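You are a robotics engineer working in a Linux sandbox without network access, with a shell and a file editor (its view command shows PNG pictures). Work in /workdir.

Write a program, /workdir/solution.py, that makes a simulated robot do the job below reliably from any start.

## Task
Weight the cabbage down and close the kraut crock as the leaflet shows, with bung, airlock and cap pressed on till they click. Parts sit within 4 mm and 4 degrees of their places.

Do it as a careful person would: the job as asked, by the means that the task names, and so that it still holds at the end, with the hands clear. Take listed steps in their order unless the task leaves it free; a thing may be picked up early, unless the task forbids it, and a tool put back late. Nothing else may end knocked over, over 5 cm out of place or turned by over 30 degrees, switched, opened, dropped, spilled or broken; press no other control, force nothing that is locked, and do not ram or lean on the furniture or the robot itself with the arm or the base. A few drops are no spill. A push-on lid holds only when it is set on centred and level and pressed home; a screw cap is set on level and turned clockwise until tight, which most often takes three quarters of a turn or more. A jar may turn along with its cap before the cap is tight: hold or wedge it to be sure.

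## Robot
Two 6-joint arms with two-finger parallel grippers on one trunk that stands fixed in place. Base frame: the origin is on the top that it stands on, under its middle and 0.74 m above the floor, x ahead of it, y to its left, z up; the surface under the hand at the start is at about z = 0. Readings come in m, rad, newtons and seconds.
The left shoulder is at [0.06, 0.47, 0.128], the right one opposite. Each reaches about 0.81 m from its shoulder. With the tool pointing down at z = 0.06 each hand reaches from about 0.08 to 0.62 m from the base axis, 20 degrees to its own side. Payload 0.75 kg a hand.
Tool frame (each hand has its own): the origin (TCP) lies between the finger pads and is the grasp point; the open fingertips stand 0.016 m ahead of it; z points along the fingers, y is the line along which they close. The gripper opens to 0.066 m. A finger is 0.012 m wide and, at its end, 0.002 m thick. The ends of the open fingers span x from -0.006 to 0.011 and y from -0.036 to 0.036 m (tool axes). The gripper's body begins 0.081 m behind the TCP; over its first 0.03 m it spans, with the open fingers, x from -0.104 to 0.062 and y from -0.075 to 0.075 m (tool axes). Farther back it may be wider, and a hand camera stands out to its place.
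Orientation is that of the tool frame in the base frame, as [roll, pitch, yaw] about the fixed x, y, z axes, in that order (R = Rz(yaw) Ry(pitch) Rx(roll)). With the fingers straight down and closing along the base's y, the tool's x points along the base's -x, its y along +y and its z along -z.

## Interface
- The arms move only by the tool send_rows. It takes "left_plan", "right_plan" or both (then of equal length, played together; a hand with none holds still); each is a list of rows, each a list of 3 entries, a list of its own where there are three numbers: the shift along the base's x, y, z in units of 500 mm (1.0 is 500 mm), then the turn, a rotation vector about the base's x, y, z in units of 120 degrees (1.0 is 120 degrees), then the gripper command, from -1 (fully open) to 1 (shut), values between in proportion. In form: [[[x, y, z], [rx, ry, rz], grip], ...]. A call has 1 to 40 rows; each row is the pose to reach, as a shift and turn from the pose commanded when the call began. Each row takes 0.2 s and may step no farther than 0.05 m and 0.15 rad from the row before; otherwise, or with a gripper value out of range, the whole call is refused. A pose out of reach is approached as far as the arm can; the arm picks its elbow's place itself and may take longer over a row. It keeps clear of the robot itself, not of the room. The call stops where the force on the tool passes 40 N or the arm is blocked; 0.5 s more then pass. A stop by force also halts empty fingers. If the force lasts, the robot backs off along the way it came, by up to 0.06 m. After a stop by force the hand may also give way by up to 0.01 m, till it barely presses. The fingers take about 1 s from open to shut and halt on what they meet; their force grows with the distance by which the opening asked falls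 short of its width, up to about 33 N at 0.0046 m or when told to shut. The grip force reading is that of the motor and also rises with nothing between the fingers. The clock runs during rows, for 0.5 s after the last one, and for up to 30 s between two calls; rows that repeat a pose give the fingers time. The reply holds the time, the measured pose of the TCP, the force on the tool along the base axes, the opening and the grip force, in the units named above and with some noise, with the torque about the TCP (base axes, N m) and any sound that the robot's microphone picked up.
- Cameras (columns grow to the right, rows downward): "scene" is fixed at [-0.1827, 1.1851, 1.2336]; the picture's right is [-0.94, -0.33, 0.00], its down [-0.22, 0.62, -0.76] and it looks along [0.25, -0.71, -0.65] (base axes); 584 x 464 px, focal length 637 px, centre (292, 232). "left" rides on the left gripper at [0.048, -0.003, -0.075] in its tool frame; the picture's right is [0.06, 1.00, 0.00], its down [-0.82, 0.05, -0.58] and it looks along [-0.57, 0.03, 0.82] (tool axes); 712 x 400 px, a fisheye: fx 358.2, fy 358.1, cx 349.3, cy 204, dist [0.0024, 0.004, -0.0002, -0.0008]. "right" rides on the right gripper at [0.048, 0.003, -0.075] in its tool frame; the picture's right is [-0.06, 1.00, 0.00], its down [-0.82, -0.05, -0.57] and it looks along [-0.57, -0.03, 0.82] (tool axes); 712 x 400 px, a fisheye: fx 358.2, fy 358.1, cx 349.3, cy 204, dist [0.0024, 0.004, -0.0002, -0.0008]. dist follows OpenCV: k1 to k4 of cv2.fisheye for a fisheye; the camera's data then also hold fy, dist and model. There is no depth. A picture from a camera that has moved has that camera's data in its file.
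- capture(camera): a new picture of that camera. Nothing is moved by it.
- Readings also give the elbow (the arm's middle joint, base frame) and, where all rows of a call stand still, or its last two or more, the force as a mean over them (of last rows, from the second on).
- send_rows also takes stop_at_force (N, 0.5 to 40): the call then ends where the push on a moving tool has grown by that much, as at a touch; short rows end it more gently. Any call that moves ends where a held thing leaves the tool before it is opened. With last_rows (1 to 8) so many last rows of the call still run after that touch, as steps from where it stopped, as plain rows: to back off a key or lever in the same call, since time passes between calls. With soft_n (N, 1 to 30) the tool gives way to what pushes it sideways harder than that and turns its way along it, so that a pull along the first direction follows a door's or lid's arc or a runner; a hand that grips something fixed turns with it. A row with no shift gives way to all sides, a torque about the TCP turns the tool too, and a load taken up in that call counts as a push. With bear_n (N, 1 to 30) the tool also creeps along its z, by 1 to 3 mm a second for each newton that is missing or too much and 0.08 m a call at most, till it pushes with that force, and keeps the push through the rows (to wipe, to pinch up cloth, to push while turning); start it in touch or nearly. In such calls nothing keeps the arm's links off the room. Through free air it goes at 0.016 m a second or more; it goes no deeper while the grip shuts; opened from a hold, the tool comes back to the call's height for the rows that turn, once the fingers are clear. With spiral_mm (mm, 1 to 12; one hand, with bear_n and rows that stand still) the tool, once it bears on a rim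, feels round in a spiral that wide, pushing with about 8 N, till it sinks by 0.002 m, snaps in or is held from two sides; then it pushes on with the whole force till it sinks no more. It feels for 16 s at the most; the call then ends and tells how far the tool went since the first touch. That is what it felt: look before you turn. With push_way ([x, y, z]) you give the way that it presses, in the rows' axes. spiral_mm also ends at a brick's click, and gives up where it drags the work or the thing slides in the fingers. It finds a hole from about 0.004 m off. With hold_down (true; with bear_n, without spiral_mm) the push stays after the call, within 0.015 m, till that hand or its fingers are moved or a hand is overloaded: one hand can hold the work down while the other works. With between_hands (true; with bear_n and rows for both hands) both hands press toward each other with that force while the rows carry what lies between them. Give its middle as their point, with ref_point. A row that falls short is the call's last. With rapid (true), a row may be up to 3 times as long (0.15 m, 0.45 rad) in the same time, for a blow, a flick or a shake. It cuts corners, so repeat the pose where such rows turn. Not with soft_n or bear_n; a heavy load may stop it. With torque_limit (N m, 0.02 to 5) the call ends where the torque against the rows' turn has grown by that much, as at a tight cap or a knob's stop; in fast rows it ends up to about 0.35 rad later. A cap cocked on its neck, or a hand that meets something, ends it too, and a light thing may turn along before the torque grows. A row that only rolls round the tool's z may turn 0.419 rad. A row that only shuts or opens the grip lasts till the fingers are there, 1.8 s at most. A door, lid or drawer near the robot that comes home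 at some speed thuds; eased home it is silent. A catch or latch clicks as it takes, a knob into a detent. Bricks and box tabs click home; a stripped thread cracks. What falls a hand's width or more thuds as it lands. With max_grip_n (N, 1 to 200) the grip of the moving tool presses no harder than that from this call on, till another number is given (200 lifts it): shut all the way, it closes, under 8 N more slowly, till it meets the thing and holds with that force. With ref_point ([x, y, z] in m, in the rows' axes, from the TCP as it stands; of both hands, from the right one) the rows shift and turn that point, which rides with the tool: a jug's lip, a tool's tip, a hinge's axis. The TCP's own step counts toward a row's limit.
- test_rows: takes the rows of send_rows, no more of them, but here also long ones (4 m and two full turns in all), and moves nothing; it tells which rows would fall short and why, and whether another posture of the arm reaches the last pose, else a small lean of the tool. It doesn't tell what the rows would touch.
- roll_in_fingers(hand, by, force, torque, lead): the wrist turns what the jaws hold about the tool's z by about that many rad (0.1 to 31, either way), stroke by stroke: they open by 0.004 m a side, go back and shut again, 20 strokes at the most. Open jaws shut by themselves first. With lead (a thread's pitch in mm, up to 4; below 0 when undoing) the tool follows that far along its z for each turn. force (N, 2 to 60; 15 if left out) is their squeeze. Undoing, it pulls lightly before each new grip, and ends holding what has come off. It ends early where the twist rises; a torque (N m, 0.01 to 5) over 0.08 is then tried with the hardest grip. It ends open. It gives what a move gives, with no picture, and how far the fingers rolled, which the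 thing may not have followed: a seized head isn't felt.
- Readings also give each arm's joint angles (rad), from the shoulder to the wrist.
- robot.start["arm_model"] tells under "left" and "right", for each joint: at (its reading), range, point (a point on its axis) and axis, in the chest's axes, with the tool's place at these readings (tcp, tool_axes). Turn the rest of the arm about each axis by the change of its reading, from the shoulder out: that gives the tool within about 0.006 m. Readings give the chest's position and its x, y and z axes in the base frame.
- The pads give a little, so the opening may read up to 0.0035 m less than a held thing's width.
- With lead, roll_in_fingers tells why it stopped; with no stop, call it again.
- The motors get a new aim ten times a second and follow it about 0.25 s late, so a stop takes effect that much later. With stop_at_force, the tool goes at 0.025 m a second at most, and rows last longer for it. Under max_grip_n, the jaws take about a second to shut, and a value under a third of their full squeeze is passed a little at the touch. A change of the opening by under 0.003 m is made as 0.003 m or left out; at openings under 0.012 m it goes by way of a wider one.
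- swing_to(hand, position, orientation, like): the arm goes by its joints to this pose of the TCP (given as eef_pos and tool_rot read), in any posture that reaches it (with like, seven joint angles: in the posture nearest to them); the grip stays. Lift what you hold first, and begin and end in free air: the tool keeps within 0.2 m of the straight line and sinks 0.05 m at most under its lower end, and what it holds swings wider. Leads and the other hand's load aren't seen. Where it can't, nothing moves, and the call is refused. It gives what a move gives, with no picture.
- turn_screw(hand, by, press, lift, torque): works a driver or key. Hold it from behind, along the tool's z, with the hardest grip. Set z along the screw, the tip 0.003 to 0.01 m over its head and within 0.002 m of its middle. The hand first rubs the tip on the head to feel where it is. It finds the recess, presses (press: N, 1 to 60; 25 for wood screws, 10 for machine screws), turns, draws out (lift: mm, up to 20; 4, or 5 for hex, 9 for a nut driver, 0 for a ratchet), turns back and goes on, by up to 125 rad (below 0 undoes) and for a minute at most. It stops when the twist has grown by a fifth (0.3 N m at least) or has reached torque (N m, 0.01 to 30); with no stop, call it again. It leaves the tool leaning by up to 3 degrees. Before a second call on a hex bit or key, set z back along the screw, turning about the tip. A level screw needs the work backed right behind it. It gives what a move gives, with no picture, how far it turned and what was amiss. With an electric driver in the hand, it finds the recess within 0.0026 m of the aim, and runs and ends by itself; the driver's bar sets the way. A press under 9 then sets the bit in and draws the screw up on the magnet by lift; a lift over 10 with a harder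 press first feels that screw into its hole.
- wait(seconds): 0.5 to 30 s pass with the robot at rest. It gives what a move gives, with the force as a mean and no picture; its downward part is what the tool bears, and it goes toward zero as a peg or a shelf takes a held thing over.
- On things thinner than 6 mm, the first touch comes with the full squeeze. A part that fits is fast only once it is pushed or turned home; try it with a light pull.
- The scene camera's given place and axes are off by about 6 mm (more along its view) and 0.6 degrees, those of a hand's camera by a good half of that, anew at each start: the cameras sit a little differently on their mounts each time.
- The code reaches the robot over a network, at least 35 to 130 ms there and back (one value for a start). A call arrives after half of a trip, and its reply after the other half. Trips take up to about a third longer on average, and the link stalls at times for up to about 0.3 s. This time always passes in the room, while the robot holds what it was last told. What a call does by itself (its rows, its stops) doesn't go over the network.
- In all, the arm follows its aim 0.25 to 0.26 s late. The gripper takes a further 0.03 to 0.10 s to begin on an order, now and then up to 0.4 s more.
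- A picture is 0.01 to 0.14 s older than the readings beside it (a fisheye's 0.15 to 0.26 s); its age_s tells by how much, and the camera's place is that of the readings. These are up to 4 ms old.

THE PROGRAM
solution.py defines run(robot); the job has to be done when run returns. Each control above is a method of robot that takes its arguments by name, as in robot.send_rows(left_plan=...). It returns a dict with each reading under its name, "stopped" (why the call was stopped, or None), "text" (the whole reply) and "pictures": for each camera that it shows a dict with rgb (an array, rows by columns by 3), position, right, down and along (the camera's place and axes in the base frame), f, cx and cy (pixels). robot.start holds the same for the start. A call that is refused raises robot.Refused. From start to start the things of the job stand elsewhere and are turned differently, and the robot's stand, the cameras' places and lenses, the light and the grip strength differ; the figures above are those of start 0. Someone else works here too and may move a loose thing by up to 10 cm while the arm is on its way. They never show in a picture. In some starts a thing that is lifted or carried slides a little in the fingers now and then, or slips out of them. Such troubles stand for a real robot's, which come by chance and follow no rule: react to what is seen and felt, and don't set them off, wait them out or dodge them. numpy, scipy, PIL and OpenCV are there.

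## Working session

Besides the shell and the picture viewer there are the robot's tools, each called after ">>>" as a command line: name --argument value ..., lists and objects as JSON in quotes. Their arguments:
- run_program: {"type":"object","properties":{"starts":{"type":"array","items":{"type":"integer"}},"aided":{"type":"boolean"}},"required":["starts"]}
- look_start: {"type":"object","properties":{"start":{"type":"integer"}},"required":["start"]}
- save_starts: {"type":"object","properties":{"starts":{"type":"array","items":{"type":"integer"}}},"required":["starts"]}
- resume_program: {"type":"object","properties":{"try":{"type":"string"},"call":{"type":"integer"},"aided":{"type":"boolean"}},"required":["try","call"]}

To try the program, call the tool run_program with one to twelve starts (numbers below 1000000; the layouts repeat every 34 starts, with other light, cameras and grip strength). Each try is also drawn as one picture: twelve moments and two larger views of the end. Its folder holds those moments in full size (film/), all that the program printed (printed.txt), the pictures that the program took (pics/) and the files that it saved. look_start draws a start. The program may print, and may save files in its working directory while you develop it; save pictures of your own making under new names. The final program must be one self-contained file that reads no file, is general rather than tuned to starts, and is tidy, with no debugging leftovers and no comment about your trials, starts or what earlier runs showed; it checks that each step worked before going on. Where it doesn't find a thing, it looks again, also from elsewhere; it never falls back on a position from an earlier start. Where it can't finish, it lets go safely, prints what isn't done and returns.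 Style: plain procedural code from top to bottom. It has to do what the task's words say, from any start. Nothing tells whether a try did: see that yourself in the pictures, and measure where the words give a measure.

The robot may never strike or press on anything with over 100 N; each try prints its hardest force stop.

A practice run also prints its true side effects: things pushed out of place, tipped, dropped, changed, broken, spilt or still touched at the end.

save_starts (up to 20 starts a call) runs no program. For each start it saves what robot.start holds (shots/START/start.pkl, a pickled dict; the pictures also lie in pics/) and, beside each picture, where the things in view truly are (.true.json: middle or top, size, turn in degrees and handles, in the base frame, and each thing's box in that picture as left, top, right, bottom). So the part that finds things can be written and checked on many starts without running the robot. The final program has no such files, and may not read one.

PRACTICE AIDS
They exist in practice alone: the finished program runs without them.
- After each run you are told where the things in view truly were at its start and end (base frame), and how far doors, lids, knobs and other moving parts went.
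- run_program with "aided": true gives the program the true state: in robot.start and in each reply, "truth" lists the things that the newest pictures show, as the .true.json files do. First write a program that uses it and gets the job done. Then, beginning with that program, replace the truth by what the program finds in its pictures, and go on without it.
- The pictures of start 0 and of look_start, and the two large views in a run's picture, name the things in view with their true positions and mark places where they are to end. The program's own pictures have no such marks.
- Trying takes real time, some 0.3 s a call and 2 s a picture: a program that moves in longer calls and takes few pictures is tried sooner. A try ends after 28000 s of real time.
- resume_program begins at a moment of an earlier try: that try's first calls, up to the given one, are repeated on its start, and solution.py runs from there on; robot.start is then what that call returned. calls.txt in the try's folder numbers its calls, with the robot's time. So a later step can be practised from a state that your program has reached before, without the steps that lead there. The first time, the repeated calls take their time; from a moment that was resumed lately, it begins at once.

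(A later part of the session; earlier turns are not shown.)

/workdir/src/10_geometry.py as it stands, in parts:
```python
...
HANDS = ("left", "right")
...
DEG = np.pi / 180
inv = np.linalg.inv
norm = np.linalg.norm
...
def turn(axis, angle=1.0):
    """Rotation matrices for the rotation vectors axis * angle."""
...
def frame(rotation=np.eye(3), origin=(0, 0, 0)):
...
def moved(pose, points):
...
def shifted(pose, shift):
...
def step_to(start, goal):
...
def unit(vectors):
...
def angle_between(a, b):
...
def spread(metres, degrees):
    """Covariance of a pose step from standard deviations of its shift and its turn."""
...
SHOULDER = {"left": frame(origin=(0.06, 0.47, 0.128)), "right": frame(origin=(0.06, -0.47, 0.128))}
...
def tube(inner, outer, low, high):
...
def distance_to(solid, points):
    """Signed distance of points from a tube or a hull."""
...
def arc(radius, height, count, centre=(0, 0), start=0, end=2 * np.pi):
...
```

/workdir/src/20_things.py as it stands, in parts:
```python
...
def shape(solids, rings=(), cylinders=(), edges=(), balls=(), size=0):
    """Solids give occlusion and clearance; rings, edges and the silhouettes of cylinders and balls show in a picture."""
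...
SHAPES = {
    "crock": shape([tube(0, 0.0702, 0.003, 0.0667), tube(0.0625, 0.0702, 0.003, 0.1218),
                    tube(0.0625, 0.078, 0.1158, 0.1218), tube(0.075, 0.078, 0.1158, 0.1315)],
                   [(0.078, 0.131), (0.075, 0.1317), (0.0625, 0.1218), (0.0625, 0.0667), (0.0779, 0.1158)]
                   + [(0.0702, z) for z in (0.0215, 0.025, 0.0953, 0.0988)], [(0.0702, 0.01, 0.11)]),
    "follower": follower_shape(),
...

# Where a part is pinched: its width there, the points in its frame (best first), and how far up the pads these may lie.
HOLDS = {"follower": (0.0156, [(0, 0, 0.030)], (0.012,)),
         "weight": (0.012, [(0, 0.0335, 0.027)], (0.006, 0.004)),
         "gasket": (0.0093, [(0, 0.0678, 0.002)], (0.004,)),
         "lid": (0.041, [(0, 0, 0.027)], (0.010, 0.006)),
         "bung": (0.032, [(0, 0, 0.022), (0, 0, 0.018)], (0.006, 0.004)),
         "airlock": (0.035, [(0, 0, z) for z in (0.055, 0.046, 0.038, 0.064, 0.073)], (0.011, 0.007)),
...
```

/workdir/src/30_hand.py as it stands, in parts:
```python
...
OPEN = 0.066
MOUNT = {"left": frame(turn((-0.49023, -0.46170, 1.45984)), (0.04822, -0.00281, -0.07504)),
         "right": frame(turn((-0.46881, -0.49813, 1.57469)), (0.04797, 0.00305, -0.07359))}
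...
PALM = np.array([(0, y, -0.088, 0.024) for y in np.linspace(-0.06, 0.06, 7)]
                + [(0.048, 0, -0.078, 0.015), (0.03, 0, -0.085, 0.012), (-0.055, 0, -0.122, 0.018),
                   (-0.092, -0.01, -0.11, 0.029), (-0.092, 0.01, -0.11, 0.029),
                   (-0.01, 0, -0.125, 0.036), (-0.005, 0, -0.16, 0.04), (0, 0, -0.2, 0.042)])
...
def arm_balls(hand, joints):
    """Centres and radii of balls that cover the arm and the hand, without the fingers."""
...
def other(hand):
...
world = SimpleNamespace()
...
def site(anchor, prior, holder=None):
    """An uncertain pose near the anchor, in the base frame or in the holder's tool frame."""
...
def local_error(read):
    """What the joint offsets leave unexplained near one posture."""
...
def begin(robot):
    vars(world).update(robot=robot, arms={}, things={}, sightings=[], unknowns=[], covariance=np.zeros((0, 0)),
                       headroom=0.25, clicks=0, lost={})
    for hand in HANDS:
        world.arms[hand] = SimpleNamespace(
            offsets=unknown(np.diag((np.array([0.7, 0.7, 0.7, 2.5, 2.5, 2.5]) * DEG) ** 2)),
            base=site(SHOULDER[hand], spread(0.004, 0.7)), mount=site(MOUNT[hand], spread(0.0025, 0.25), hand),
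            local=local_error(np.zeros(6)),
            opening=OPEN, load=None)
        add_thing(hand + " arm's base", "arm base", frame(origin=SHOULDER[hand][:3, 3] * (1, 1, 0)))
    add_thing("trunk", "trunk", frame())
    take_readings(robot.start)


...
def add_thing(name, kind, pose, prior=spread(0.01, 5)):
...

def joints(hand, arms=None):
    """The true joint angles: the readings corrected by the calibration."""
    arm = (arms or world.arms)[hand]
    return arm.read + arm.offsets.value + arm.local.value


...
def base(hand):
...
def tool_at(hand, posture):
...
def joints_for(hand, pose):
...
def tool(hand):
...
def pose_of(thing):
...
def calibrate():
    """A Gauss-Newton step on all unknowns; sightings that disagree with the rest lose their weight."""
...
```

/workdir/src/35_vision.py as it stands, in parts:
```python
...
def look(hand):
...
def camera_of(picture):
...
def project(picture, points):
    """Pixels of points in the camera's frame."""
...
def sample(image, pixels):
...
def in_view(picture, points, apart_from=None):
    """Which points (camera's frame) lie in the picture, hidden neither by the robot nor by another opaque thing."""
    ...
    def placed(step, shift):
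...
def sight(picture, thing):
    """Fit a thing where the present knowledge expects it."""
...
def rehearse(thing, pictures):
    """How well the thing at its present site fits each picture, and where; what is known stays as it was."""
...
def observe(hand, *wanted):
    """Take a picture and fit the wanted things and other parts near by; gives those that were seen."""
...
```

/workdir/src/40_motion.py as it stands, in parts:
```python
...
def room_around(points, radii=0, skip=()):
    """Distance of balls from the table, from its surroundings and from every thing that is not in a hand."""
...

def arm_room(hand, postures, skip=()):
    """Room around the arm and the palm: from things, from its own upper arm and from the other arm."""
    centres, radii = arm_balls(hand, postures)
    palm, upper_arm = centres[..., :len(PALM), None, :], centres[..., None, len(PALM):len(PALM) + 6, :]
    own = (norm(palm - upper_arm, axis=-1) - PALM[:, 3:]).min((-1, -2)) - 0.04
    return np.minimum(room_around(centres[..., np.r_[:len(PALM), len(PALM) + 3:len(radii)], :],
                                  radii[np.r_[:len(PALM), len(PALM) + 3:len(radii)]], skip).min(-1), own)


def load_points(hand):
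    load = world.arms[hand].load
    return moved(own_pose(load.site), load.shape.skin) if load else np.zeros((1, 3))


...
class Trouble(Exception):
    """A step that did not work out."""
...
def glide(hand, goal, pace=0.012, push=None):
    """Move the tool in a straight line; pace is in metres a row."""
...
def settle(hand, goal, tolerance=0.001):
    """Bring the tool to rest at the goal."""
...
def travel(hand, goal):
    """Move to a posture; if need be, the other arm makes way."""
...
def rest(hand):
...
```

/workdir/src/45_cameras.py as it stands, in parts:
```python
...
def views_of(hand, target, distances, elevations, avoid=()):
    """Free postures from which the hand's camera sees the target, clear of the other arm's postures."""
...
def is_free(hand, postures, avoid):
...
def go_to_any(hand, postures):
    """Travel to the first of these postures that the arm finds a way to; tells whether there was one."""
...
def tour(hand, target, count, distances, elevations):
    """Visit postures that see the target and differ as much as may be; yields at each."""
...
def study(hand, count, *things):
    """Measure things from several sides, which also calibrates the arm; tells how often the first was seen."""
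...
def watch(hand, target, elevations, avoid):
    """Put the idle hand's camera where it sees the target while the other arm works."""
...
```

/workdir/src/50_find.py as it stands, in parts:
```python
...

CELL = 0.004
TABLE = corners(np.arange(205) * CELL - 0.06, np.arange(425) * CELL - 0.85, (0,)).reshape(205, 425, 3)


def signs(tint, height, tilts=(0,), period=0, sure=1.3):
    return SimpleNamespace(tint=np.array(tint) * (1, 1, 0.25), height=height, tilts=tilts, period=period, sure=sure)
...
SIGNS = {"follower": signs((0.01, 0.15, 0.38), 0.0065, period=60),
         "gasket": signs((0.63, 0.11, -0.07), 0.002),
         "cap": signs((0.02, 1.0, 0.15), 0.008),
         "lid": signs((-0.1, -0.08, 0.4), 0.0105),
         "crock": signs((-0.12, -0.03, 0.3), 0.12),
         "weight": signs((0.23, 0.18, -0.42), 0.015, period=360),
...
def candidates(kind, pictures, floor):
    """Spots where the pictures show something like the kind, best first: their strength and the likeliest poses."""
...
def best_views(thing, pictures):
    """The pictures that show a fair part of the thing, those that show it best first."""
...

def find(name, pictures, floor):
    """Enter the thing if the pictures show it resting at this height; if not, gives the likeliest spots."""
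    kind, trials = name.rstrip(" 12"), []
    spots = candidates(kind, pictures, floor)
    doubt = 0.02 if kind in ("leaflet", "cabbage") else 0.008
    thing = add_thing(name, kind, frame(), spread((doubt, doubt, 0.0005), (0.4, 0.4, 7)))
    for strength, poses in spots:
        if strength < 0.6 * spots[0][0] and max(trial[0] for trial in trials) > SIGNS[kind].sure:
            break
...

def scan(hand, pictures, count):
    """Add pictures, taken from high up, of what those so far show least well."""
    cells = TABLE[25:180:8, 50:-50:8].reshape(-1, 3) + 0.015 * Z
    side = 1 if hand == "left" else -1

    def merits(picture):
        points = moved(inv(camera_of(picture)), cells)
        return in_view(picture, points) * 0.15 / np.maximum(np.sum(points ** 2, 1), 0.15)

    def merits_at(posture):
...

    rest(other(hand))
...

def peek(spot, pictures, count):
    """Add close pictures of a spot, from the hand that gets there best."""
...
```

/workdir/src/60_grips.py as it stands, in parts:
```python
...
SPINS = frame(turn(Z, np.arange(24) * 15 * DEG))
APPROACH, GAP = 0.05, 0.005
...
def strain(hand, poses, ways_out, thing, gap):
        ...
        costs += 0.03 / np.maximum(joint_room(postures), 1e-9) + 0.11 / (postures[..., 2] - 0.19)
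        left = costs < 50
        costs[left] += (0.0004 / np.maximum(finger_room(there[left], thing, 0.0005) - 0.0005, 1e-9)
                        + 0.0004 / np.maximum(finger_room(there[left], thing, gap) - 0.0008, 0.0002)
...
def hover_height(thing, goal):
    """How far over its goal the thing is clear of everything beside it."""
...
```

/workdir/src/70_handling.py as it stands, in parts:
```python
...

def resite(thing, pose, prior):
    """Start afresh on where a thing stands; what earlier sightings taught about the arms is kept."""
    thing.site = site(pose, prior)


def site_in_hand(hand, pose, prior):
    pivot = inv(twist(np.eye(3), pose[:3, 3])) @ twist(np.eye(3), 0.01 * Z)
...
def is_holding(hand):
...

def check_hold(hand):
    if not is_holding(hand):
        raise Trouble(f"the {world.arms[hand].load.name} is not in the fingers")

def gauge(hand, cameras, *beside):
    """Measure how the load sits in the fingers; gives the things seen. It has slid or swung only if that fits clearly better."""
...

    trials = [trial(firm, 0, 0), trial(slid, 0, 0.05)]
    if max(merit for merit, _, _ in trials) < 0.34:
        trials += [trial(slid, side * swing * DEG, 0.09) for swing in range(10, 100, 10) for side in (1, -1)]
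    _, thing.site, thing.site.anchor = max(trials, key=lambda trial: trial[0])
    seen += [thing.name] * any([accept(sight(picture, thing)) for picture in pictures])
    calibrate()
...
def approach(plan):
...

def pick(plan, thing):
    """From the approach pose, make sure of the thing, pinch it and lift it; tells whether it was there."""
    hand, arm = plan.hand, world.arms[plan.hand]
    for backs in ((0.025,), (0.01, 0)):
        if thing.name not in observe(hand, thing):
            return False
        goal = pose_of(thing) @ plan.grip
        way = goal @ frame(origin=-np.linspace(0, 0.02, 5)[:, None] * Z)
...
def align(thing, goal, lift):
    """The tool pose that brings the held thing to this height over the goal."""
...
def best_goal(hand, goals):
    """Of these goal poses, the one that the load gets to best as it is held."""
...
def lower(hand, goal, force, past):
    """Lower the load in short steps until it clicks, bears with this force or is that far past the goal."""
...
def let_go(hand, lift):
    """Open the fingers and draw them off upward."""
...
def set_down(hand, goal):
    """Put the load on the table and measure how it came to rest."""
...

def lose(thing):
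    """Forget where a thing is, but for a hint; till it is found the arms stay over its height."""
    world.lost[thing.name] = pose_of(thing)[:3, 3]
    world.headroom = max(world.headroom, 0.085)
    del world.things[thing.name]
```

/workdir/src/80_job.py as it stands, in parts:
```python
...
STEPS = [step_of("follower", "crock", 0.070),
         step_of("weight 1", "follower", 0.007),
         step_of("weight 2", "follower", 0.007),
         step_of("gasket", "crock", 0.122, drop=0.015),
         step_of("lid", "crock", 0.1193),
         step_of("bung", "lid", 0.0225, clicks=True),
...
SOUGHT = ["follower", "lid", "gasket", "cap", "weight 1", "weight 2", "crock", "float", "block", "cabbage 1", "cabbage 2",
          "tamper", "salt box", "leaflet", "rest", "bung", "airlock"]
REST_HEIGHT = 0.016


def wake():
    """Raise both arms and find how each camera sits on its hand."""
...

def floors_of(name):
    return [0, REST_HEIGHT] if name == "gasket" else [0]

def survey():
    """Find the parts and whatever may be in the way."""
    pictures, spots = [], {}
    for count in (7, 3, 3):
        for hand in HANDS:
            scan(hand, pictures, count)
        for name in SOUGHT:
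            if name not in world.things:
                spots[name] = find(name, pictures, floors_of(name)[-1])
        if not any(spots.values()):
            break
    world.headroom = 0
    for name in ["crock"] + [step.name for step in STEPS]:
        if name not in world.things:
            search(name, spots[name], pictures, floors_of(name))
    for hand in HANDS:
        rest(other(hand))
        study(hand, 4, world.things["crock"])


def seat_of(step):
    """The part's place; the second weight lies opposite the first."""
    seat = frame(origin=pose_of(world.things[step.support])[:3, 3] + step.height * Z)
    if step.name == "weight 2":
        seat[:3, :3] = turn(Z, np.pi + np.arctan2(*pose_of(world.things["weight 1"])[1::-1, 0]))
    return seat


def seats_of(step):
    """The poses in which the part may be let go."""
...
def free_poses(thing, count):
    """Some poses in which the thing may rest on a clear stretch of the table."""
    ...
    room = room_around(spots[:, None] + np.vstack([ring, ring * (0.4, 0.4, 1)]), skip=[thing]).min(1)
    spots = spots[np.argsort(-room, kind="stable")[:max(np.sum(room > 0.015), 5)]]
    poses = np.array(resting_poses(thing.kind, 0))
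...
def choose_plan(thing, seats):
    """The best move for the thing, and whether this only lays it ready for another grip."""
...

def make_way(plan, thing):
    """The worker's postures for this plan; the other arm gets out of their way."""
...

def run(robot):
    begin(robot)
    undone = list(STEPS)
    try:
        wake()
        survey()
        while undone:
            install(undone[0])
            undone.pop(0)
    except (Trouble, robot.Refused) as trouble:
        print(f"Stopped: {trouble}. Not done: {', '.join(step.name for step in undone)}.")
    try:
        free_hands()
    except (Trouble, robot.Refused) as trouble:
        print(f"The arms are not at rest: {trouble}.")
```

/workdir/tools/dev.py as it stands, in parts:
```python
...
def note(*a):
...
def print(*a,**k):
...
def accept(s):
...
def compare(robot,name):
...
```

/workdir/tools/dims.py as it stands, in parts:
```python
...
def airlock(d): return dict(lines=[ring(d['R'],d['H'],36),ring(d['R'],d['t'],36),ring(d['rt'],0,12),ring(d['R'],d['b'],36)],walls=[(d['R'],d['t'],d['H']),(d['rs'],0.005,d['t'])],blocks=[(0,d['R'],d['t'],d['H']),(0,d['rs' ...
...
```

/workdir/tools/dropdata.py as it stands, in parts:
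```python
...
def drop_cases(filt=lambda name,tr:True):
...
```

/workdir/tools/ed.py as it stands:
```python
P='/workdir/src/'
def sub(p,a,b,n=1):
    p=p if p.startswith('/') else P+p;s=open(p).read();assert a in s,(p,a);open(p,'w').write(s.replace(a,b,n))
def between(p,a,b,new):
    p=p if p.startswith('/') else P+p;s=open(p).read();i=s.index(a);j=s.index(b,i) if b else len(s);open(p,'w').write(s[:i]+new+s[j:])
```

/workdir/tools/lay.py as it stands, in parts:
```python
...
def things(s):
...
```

```bash
cd /workdir; export OMP_NUM_THREADS=1 OPENBLAS_NUM_THREADS=1; cat > /tmp/e.py <<'E'
exec(open('/workdir/tools/ed.py').read())
# own base margin, sore postures
between('40_motion.py','def arm_room(','def load_points','''def arm_room(hand, postures, skip=()):
    """Room around the arm and the palm: from things, and from its own upper arm and base."""
    centres, radii = arm_balls(hand, postures)
    palm, upper_arm = centres[..., :len(PALM), :], centres[..., None, len(PALM):len(PALM) + 6, :]
    own = np.minimum(norm(palm[..., None, :] - upper_arm, axis=-1).min(-1) - 0.04,
                     distance_to(tube(0, 0.113, -0.13, 0.045), palm - SHOULDER[hand][:3, 3])) - PALM[:, 3]
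    outer = np.r_[:len(PALM), len(PALM) + 3:len(radii)]
    return np.minimum(room_around(centres[..., outer, :], radii[outer], skip).min(-1), own.min(-1))


''')
sub('30_hand.py','''            local=local_error(np.zeros(6)),
            opening=OPEN, load=None)''','''            local=local_error(np.zeros(6)), opening=OPEN, load=None, mishaps=np.zeros((0, 6)))''')
sub('30_hand.py','headroom=0.25, clicks=0, lost={})','headroom=0.25, clicks=0, lost={}, placed=[])')
sub('60_grips.py','''        left = costs < 50
''','''        costs += np.exp(-4 * np.sum((postures[..., None, :] - world.arms[hand].mishaps) ** 2, -1)).sum(-1) / 2
        left = costs < 50
''')
sub('20_things.py','"gasket": (0.0093, [(0, 0.0678, 0.002)], (0.004,)),','"gasket": (0.0093, [(0, 0.0678, 0.0035)], (0.0055, 0.0025, 0.0018, 0.001)),')
between('50_find.py','def find(name','def scan(','''def best_trials(thing, pictures, poses, first_views):
    """Try the poses on the best pictures and the likeliest three on more; gives their evidence and fitted poses."""
    thing.site.anchor = poses[0]
    views, firsts, trials = best_views(thing, pictures)[:first_views], [], []
    for thing.site.anchor in poses:
        firsts.append(rehearse(thing, views)[0].sum())
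    for thing.site.anchor in poses[np.argsort(firsts)[::-1][:3]]:
        qualities, pose = rehearse(thing, best_views(thing, pictures)[:5])
        trials.append(SimpleNamespace(evidence=np.sum(qualities - 0.28), qualities=qualities, site=thing.site, pose=pose))
    return trials


def tumbled_poses(kind, resting):
    """Poses in all attitudes at the spot of a resting pose."""
    skin = SHAPES[kind].skin
    poses = frame(Rotation.create_group("I").as_matrix() @ turn((0.2, 0.3, 0.1)))
    here, there = moved(resting, skin), moved(poses, skin)
    return shifted(poses, np.c_[here[:, :2].mean(0) - there[..., :2].mean(1), here[:, 2].min() - there[..., 2].min(1)])


def find(name, pictures, floors, may_lean=False):
    """Enter the thing if the pictures show it resting at one of these heights; if not, gives the likeliest spots."""
    kind, trials = name.rstrip(" 12"), []
    spots = [(strength, poses) for floor in floors for strength, poses in candidates(kind, pictures, floor)
             if floor <= REST_HEIGHT or room_around(poses[:1, :3, 3] * (1, 1, 0) + floor * Z)[0] < min(floor - 0.005, SHAPES[kind].extent)]
    spots = sorted(spots, key=lambda spot: -spot[0])[:5]
    doubt = 0.02 if kind in ("leaflet", "cabbage") else 0.008
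    thing = add_thing(name, kind, frame(), spread((doubt, doubt, 0.0005), (0.4, 0.4, 7)))

    def consider(strength, poses, first_views):
        for trial in best_trials(thing, pictures, poses, first_views):
            trial.evidence += strength
            trials.append(trial)
        return max(trials, key=lambda trial: trial.evidence)

    for strength, poses in spots:
        if kind == "leaflet":
            poses = np.concatenate([poses[:2] @ frame(origin=slide * X) for slide in np.arange(-3, 4) * 0.04])
        if not trials or strength > 0.6 * spots[0][0] or best.evidence < SIGNS[kind].sure:
            best = consider(strength, poses, 6 if kind == "leaflet" else 1)
    if may_lean and (best.evidence < SIGNS[kind].sure or best.qualities.mean() < 0.55):
        thing.site = site(frame(), spread(0.008, 12))
        for strength, poses in spots[:2]:
            best = consider(strength - 0.4, np.concatenate([poses[:6], tumbled_poses(kind, poses[0])]), 1)
    world.trials = sorted(trials, key=lambda trial: -trial.evidence)
    note('  find', name, [(round(float(t.evidence), 2), t.qualities.round(2).tolist(), (t.pose[:3, 3] * 1e3).round().tolist(), round(angle_between(t.pose[:3, 2], Z) / DEG)) for t in (best, *[t for t in world.trials if norm(t.pose[:3, 3] - best.pose[:3, 3]) > 0.07 or t.site is not best.site][:1])])
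    if best.evidence < SIGNS[kind].sure:
        del world.things[name]
        return [poses[0, :3, 3] for _, poses in spots]
    thing.site, thing.site.anchor = best.site, best.pose
    if kind in ("crock", *HOLDS):
        for picture in best_views(thing, pictures)[:6]:
            accept(sight(picture, thing))
        calibrate()
    return []


''')
sub('50_find.py','''CELL = 0.004
''','''CELL = 0.004
# A part may have come to rest on the table, the gasket's rest, the drying block, in the crock, on the lid or on the airlock.
REST_HEIGHT = 0.016
FLOORS = (0, REST_HEIGHT, 0.03, 0.075, 0.132, 0.225)
''')
sub('80_job.py','REST_HEIGHT = 0.016\n','')
E
python /tmp/e.py; cat > tools/refind.py <<'E'
exec(open('/workdir/tools/lib.py').read());exec(open('/workdir/tools/dropdata.py').read())
import sys
part=int(sys.argv[1]);k=0
for tag,name,hint,pics,tr in drop_cases(eval(sys.argv[2]) if len(sys.argv)>2 else lambda n,tr:True):
    k+=1
    if k%2!=part: continue
    t0=_time.time();r=find(name,pics,FLOORS,True);T=world.trials;b=T[0];kind=name.rstrip(' 12')
    mid=moved(b.pose,SHAPES[kind].skin);mid=(mid.max(0)+mid.min(0))/2;err=norm(mid-tr['centre'])*1e3;tilt=angle_between(b.pose[:3,2],Z)/DEG
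    loose=len({id(t.site) for t in T})>1;bad=r or err>10 or abs(tilt-tr['tilt'])>5
    o=[t for t in T if t.site is not b.site][:1]
    print('BAD' if bad else 'LOOSE' if loose else 'ok',tag,name,'t',tr['tilt'],round(tilt),'err',round(err),'ev',round(b.evidence,2),b.qualities,[round(float(t.evidence),2) for t in o],'missed' if r else '',round(_time.time()-t0),'s',flush=True)
E
(python tools/refind.py 0 > /tmp/rf0 2>&1 & python tools/refind.py 1 > /tmp/rf1 2>&1; wait); cat /tmp/rf0 /tmp/rf1 | grep -c "^ok"; cat /tmp/rf0 /tmp/rf1 | grep -v "^ok"; cat /tmp/rf0 /tmp/rf1 | grep "^ok" | awk '{s+=$(NF-1)}END{print s/NR}'
```

```text
91
BAD 187:103 weight 1 t 0 0 err 16 ev 1.79 [0.46 0.35 0.68 0.52] [1.62]  21 s
BAD 188:171 weight 2 t 0 0 err 12 ev 1.89 [0.51 0.53 0.67 0.66] []  11 s
BAD 188:377 airlock t 90 90 err 11 ev 1.75 [0.62 0.64] []  4 s
BAD 190:102 weight 1 t 0 1 err 15 ev 2.07 [0.41 0.48 0.68 0.61] [1.78]  17 s
BAD 191:187 weight 2 t 0 1 err 15 ev 2.48 [0.7  0.59 0.58 0.68] []  8 s
BAD 191:378 airlock t 90 90 err 89 ev 0.87 [0.2  0.41 0.45] [0.27] missed 18 s
LOOSE 192:183 weight 2 t 0 0 err 5 ev 1.98 [0.46 0.51 0.6  0.55] [1.62]  19 s
LOOSE 192:290 bung t 70 70 err 3 ev 1.75 [0.54 0.37 0.57 0.41] [1.35]  13 s
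LOOSE 192:396 airlock t 90 90 err 8 ev 1.53 [0.5  0.4  0.53 0.35] [1.33]  12 s
BAD 193:186 weight 2 t 0 0 err 16 ev 2.62 [0.61 0.46 0.7  0.73] []  6 s
BAD 194:313 gasket t 12 168 err 2 ev 2.97 [0.82 0.75 0.75 0.83] [1.35]  14 s
BAD 195:239 airlock t 90 91 err 17 ev 2.38 [0.43 0.56 0.61 0.62] []  4 s
BAD 195:395 cap t 114 66 err 5 ev 2.55 [0.78 0.7  0.73 0.75] [1.13]  9 s
BAD 188:106 weight 1 t 0 0 err 15 ev 2.5 [0.55 0.66 0.63 0.65] []  7 s
BAD 190:184 weight 2 t 0 0 err 13 ev 2.05 [0.49 0.48 0.63 0.5 ] [1.65]  17 s
LOOSE 190:290 bung t 180 180 err 4 ev 1.76 [0.45 0.51 0.61 0.5 ] [1.39]  13 s
LOOSE 191:255 airlock t 90 90 err 8 ev 2.06 [0.6  0.49 0.47 0.43] [1.68]  20 s
LOOSE 191:453 bung t 70 70 err 6 ev 2.06 [0.48 0.42 0.61 0.66] [1.28]  18 s
LOOSE 192:106 weight 1 t 0 0 err 8 ev 1.97 [0.56 0.47 0.52 0.53] [1.58]  16 s
LOOSE 192:473 bung t 180 180 err 4 ev 1.87 [0.5  0.59 0.46 0.63] [1.37]  15 s
LOOSE 193:110 weight 1 t 0 0 err 6 ev 2.04 [0.45 0.43 0.5  0.74] [1.65]  17 s
BAD 193:411 cap t 180 0 err 1 ev 3.64 [0.85 0.83 0.88 0.84] []  1 s
BAD 194:181 weight 2 t 0 0 err 11 ev 2.58 [0.65 0.71 0.66 0.45] []  6 s
LOOSE 194:390 airlock t 90 90 err 3 ev 2.02 [0.49 0.56 0.48 0.49] [1.66]  17 s
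LOOSE 195:169 weight 2 t 0 1 err 6 ev 1.98 [0.41 0.56 0.6  0.51] [1.58]  16 s
3.56044
```

```bash
cd /workdir; export OMP_NUM_THREADS=1 OPENBLAS_NUM_THREADS=1; cat > /tmp/e.py <<'E'
exec(open('/workdir/tools/ed.py').read())
sub('50_find.py','''    here, there = moved(resting, skin), moved(poses, skin)
''','''    poses = poses[poses[:, 2, 2] > 0] if kind in ("gasket", *CUPS) else poses
    here, there = moved(resting, skin), moved(poses, skin)
''')
sub('20_things.py','''# Where a part is pinched''','''# Parts that are open at their foot: the radius of the wall, and their length.
CUPS = {"float": (0.0098, 0.0327), "cap": (0.0197, 0.012)}

# Where a part is pinched''')
between('50_find.py','def peek(',None,'''def nearer_hand(spot):
    """The hand that gets to a spot best; the other one makes way."""
    hand = "left" if spot[1] > 0 else "right"
    rest(other(hand))
    return hand


def peek(spot, pictures, count):
    """Add close pictures of a spot."""
    hand, nearest = nearer_hand(spot), max(0.2, world.headroom + 0.13 - spot[2])
    pictures += [look(hand) for _ in tour(hand, spot, count, (nearest, nearest + 0.1), (50, 85))]


def search(name, hint):
    """Look for a thing where it was last, and then everywhere."""
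    pictures = []
    peek(hint, pictures, 4)
    spots = find(name, pictures, FLOORS, may_lean=True)
    if spots:
        for hand in HANDS:
            scan(hand, pictures, 4)
        spots = find(name, pictures, FLOORS)
    if spots:
        for spot in spots[:3]:
            peek(spot, pictures, 2)
        spots = find(name, pictures, FLOORS, may_lean=True)
    if spots:
        raise Trouble(f"the {name} is nowhere to be seen")


def hollowness(picture, thing, pose):
    """How much darker than its wall a cup's foot looks, weighted by how well the picture shows it."""
    radius, pose = CUPS[thing.kind][0], inv(camera_of(picture)) @ pose
    wall = moved(pose, arc(radius, 0, 40)[:, :3])
    inside = moved(pose, np.vstack([arc(share * radius, 0, 20)[:, :3] for share in (0.4, 0.7)]))
    bright, dark = (np.percentile(sample(picture.rgb, project(picture, points))[:, 0], share)
                    for points, share in ((wall, 60), (inside, 25)))
    note('    end', unit(pose[:3, 3]) @ pose[:3, 2], in_view(picture, wall, thing).mean(), bright, dark)
    return (np.log((bright + 5) / (dark + 5)) - 0.11) * unit(pose[:3, 3]) @ pose[:3, 2] * in_view(picture, wall, thing).mean()


def look_into_ends(thing):
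    """A cup's outline is the same either way round: find out which of its ends is the open one."""
    over = frame(turn(X, np.pi), CUPS[thing.kind][1] * Z)
    middle = moved(pose_of(thing), thing.shape.skin).mean(0)
    hand, signs_of_foot = nearer_hand(middle), [0, 0]
    for k, end in enumerate((np.eye(4), over)):
        postures = views_of(hand, middle, (0.15, 0.22), (20, 85))
        facing = -unit((tool_at(hand, postures) @ MOUNT[hand])[:, :3, 3] - middle) @ (pose_of(thing) @ end)[:3, 2]
        if go_to_any(hand, postures[np.argsort(-facing)[:np.sum(facing > 0.35)]]):
            picture = look(hand)
            if accept(sight(picture, thing)):
                signs_of_foot[k] = hollowness(picture, thing, pose_of(thing) @ end)
    note('   ends', signs_of_foot)
    if signs_of_foot[1] > signs_of_foot[0]:
        resite(thing, pose_of(thing) @ over, spread(0.001, 2))
''')
sub('30_hand.py','''def joints(hand, arms=None):''','''def resite(thing, pose, prior):
    """Start afresh on where a thing stands; what earlier sightings taught about the arms is kept."""
    thing.site = site(pose, prior)


def joints(hand, arms=None):''')
between('70_handling.py','def resite(','def site_in_hand','')
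between('70_handling.py','    trials = [trial(firm','    _, thing.site','''    trials = [trial(firm, 0, 0), trial(slid, 0, 0.05)]
    thing.site = firm
    if max(merit for merit, _, _ in trials) < 0.21 and best_views(thing, pictures):
        trials += [trial(slid, side * swing * DEG, 0.21) for swing in range(10, 100, 10) for side in (1, -1)]
''')
between('70_handling.py','def lose(',None,'''def lose(thing):
    """Forget where a thing is, but for a hint; till it is found the arms stay over its height. A crock takes its parts along."""
    spot = pose_of(thing)[:3, 3]
    riders = [world.things.pop(name) for name in world.placed if thing.kind == "crock"]
    world.headroom = max(world.headroom, 0.085, *(moved(pose_of(part), part.shape.skin)[:, 2].max()
                                                  for part in [thing, *riders] if thing.kind == "crock"))
    world.lost[thing.name] = SimpleNamespace(hint=spot * (1, 1, 0), riders=[(part, shifted(pose_of(part), -spot)) for part in riders])
    del world.things[thing.name]


def miss(thing):
    lose(thing)
    raise Trouble(f"the {thing.name} is not where it was")
''')
between('70_handling.py','def pick(','        goal = pose_of(thing) @ plan.grip','''def pick(plan, thing):
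    """From the approach pose, make sure of the thing, pinch it and lift it."""
    hand, arm = plan.hand, world.arms[plan.hand]
    for backs in ((0.025,), (0.01, 0)):
        if thing.name not in observe(hand, thing):
            miss(thing)
''')
sub('70_handling.py','''    check_hold(hand)
    return True
''','''    check_hold(hand)
''')
between('80_job.py','def floors_of','def seat_of','''def survey():
    """Find the parts and whatever may be in the way; parts that don't show yet count as lost."""
    pictures, spots = [], {}
    for count in (7, 3, 3):
        for hand in HANDS:
            scan(hand, pictures, count)
        for name in SOUGHT:
            if name not in world.things:
                spots[name] = find(name, pictures, [REST_HEIGHT if name == "gasket" else 0])
        if not any(spots.values()):
            break
    for name in ["crock"] + [step.name for step in STEPS]:
        if name not in world.things:
            world.lost[name] = SimpleNamespace(hint=spots[name][0] * (1, 1, 0), riders=[])
    world.headroom = 0.135 if world.lost else 0


def study_crock():
    """Measure the crock and what is in it with both hands; tells whether both saw it."""
    counts = []
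    for hand in HANDS:
        rest(other(hand))
        counts.append(study(hand, 4, *(world.things[name] for name in ["crock", *world.placed])))
    if not all(counts):
        miss(world.things["crock"])
    return True


''')
between('80_job.py','def make_way','def run(','''def post_observer(step, plan, poses):
    """The other arm gets out of the way of these tool poses and, if it can, watches the goal; gives the cameras to use."""
    postures, idle = list(joints_for(plan.hand, np.array(poses))), other(plan.hand)
    elevations = (45, 60) if step.name in ("follower", "weight 1", "weight 2") else (15, 35)
    return [idle] * watch(idle, plan.goal[:3, 3] + 0.02 * Z, elevations, postures) + [plan.hand]


def supports_of(step):
    return [world.things[name] for name in dict.fromkeys([step.support, "crock"])]


def insert(step, plan):
    """Bring the load over its seat and lower it in; gives its pose there and the cameras that see it."""
    hand, goal = plan.hand, plan.goal
    thing = world.arms[hand].load
    gauge(hand, [hand])
    for _ in range(4):
        goal = best_goal(hand, goal[None] if thing.kind == "weight" else goal @ SPINS)
        lift = hover_height(thing, goal)
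        travel(hand, joints_for(hand, align(thing, goal, lift + 0.005)))
        check_hold(hand)
        cameras = post_observer(step, plan, [align(thing, goal, 0), align(thing, goal, lift)])
        glide(hand, align(thing, goal, lift))
        if set(gauge(hand, cameras, *supports_of(step))) <= {thing.name}:
            miss(world.things["crock"])
        seat, clicks = shifted(seat_of(step), step.drop * Z), world.clicks
        goal = seat if step.name == "weight 2" else frame(goal[:3, :3], seat[:3, 3])
        if norm(step_to(tool(hand), align(thing, goal, lift)) * (1, 1, 1, 0.1, 0.1, 0.1)) > 0.02:
            continue
        settle(hand, align(thing, goal, lift - 0.007))
        note('aligned', step_to(goal, pose_of(thing)) * 1e3)
        height = lower(hand, goal, 33 if step.clicks else 8, 0 if step.drop else 0.01)
        if world.clicks > clicks if step.clicks else height < 0.004:
            let_go(hand, lift)
            return shifted(goal, -step.drop * Z), cameras
        glide(hand, align(thing, goal, lift))
        gauge(hand, cameras)
    raise Trouble(f"the {thing.name} doesn't go home")


def is_seated(step, goal, cameras):
    """Look whether the part sits in its place; one that has not clicked and can't be seen there counts as lost."""
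    thing = world.things[step.name]
    resite(thing, goal, spread(0.0005, 0.5) if step.clicks else spread(0.002, 2.5))
    wanted = thing, world.things[step.support]
    seen = sum(thing.name in observe(camera, *wanted) for camera in cameras)
    for hand in (cameras[-1], other(cameras[-1])):
        if seen < 2:
            rest(other(hand))
            seen += study(hand, 2, *wanted)
    error = step_to(seat_of(step), pose_of(thing))
    tilt = norm(error[3:]) if step.name == "weight 2" else angle_between(pose_of(thing)[:3, 2], Z)
    note('seated?', step.name, seen, error[:3] * 1e3, tilt / DEG)
    compare(world.robot, thing.name)
    if not seen and not step.clicks:
        miss(thing)
    return norm(error[:3]) < 0.0035 and (tilt < 3.8 * DEG or step.name == "float")


def attempt(step):
    """One go at a step; tells whether the part now sits in its place."""
    thing = world.things[step.name]
    plan, relay = choose_plan(thing, seats_of(step))
    hand, idle = plan.hand, other(plan.hand)
    poses = [plan.pick, plan.pick @ frame(origin=-APPROACH * Z), plan.place, shifted(plan.place, hover_height(thing, plan.goal) * Z)]
    note('  ', hand, 'lean', angle_between(plan.pick[:3, 2], -Z) / DEG, angle_between(plan.place[:3, 2], -Z) / DEG, joints_for(hand, poses[0]), joints_for(hand, poses[2]))
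    if relay or not is_free(idle, joints(idle)[None], list(joints_for(hand, np.array(poses))))[0]:
        rest(idle)
    approach(plan)
    if not relay and idle in post_observer(step, plan, poses):
        if not {step.support, "crock"} & set(observe(idle, *supports_of(step))):
            miss(world.things["crock"])
    pick(plan, thing)
    if relay:
        set_down(hand, plan.goal)
        return False
    return is_seated(step, *insert(step, plan))


def withdraw():
    """Lift clear what a hand still holds; what it doesn't hold any more is lost."""
    for hand, arm in world.arms.items():
        if arm.load and not is_holding(hand):
            lose(arm.load)
            arm.load = None
        if arm.load:
            glide(hand, shifted(tool(hand), hover_height(arm.load, pose_of(arm.load)) * Z))


def free_hands():
    """Put down what a hand still holds, and bring both arms to rest."""
    for hand in sorted(HANDS, key=lambda hand: world.arms[hand].load is not None):
        arm = world.arms[hand]
        if arm.load:
            gauge(hand, [hand])
            set_down(hand, best_goal(hand, free_poses(arm.load, 1500)))
        arm.opening = OPEN
        rest(hand)


def find_lost():
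    for name, trace in list(world.lost.items()):
        for hand in HANDS:
            rest(hand)
        search(name, trace.hint)
        thing = world.things[name]
        for part, offset in trace.riders:
            add_thing(part.name, part.kind, shifted(offset, pose_of(thing)[:3, 3]), spread((0.001, 0.001, 0.0005), (0.5, 0.5, 10)))
        del world.lost[name]
        world.headroom *= bool(world.lost)
        if name == "crock":
            study_crock()
        elif name in CUPS:
            look_into_ends(thing)


def persist(what, action, *arguments):
    """Repeat an action until it has worked; after trouble, first put things in order."""
    troubled = False
    for _ in range(10):
        try:
            withdraw()
            if troubled and not any(arm.load for arm in world.arms.values()):
                free_hands()
            find_lost()
            if troubled:
                free_hands()
            troubled = False
            if not world.lost and action(*arguments):
                return
        except Trouble as trouble:
            print(f"{what}: {trouble}")
            troubled = True
            for hand, arm in world.arms.items():
                arm.mishaps = np.vstack([arm.mishaps, joints(hand)])
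    raise Trouble(f"{what} did not work out")


''')
between('80_job.py','def run(',None,'''def run(robot):
    begin(robot)
    try:
        wake()
        survey()
        persist("measuring the crock", study_crock)
        for step in STEPS:
            persist(f"placing the {step.name}", attempt, step)
            world.placed.append(step.name)
    except (Trouble, robot.Refused) as trouble:
        print(f"Stopped: {trouble}. Not done: {', '.join(step.name for step in STEPS[len(world.placed):])}.")
    try:
        withdraw()
        free_hands()
    except (Trouble, robot.Refused) as trouble:
        print(f"The arms are not at rest: {trouble}.")
''')
sub('80_job.py','''    spots = spots[np.argsort(-room''','''    for trace in world.lost.values():
        room -= norm(spots - trace.hint, axis=1) < 0.18 + thing.shape.extent
    spots = spots[np.argsort(-room''')
E
python /tmp/e.py; cat tools/plan1.py
```

```text
exec(open('/workdir/tools/lib.py').read())
import json,time,sys
def all_truths():
    f='/tmp/truths.pkl'
    if os.path.exists(f): return pickle.load(open(f,'rb'))
    D={s:truth_things([json.load(open(f))['things'] for f in glob.glob(f'/workdir/shots/{s}/pics/*.true.json')]) for s in range(34)}
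    for r in glob.glob('/workdir/runs/01[67]_start*/rec.pkl'):
        D[int(r.split('start')[1].split('/')[0])%34]=truth_things([x['truth'] for _,_,x,_ in pickle.load(open(r,'rb')) if 'truth' in x])
    pickle.dump(D,open(f,'wb'));return D
def layout(s):
    begin(SimpleNamespace(start=pickle.load(open(f'/workdir/shots/{s}/start.pkl','rb'))));world.headroom=0
    for n,(k,T) in all_truths()[s].items():
        if k=='bung' and s==30: T=frame(turn(Y,np.pi),T[:3,3]+0.0278*Z)
        if k=='bung' and s==29: T=shifted(frame(turn(Z,-114*DEG))@[p for p in resting_poses('bung',0) if abs(p[2,2]-np.cos(70*DEG))<.01][0],T[:3,3])
        add_thing(n[:-1]+' '+n[-1] if n[-1] in '12' else n,k,T)
    for h in HANDS: world.arms[h].read=REST.copy()
    return world.things
if __name__=='__main__':
  for s in eval(sys.argv[1]):
    T=layout(s);o=f'{s:2d} ';t0=time.time()
    for step in STEPS:
        n=step.name
        if n in T and 'weight 2' in T:
            t=T[n];o+=n[:3]+' '
            for k in range(4):
                try: p,relay=choose_plan(t,seats_of(step))
                except Trouble: o+='FAIL ';resite(t,seat_of(step),spread(.001,1));break
                o+=f"{p.hand[0]}{p.cost:.0f}/{angle_between(p.pick[:3,2],-Z)/DEG:.0f}/{angle_between(p.place[:3,2],-Z)/DEG:.0f}{'R' if relay else ''} "
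                resite(t,shifted(p.goal,-step.drop*Z*(not relay)),spread(.001,1))
                if not relay: break
        else: o+=n[:3]+' --- ';add_thing(n,n.rstrip(' 12'),seat_of(step))
    print(o,round(time.time()-t0),flush=True)
```

```bash
cd /workdir && ls && wc -l src/*.py
```

```text
exp
pics
runs
shots
solution.py
src
start0
tools
view
  192 src/10_geometry.py
  101 src/20_things.py
  183 src/30_hand.py
  244 src/35_vision.py
  224 src/40_motion.py
   79 src/45_cameras.py
  247 src/50_find.py
   68 src/60_grips.py
  151 src/70_handling.py
  281 src/80_job.py
 1770 total
```

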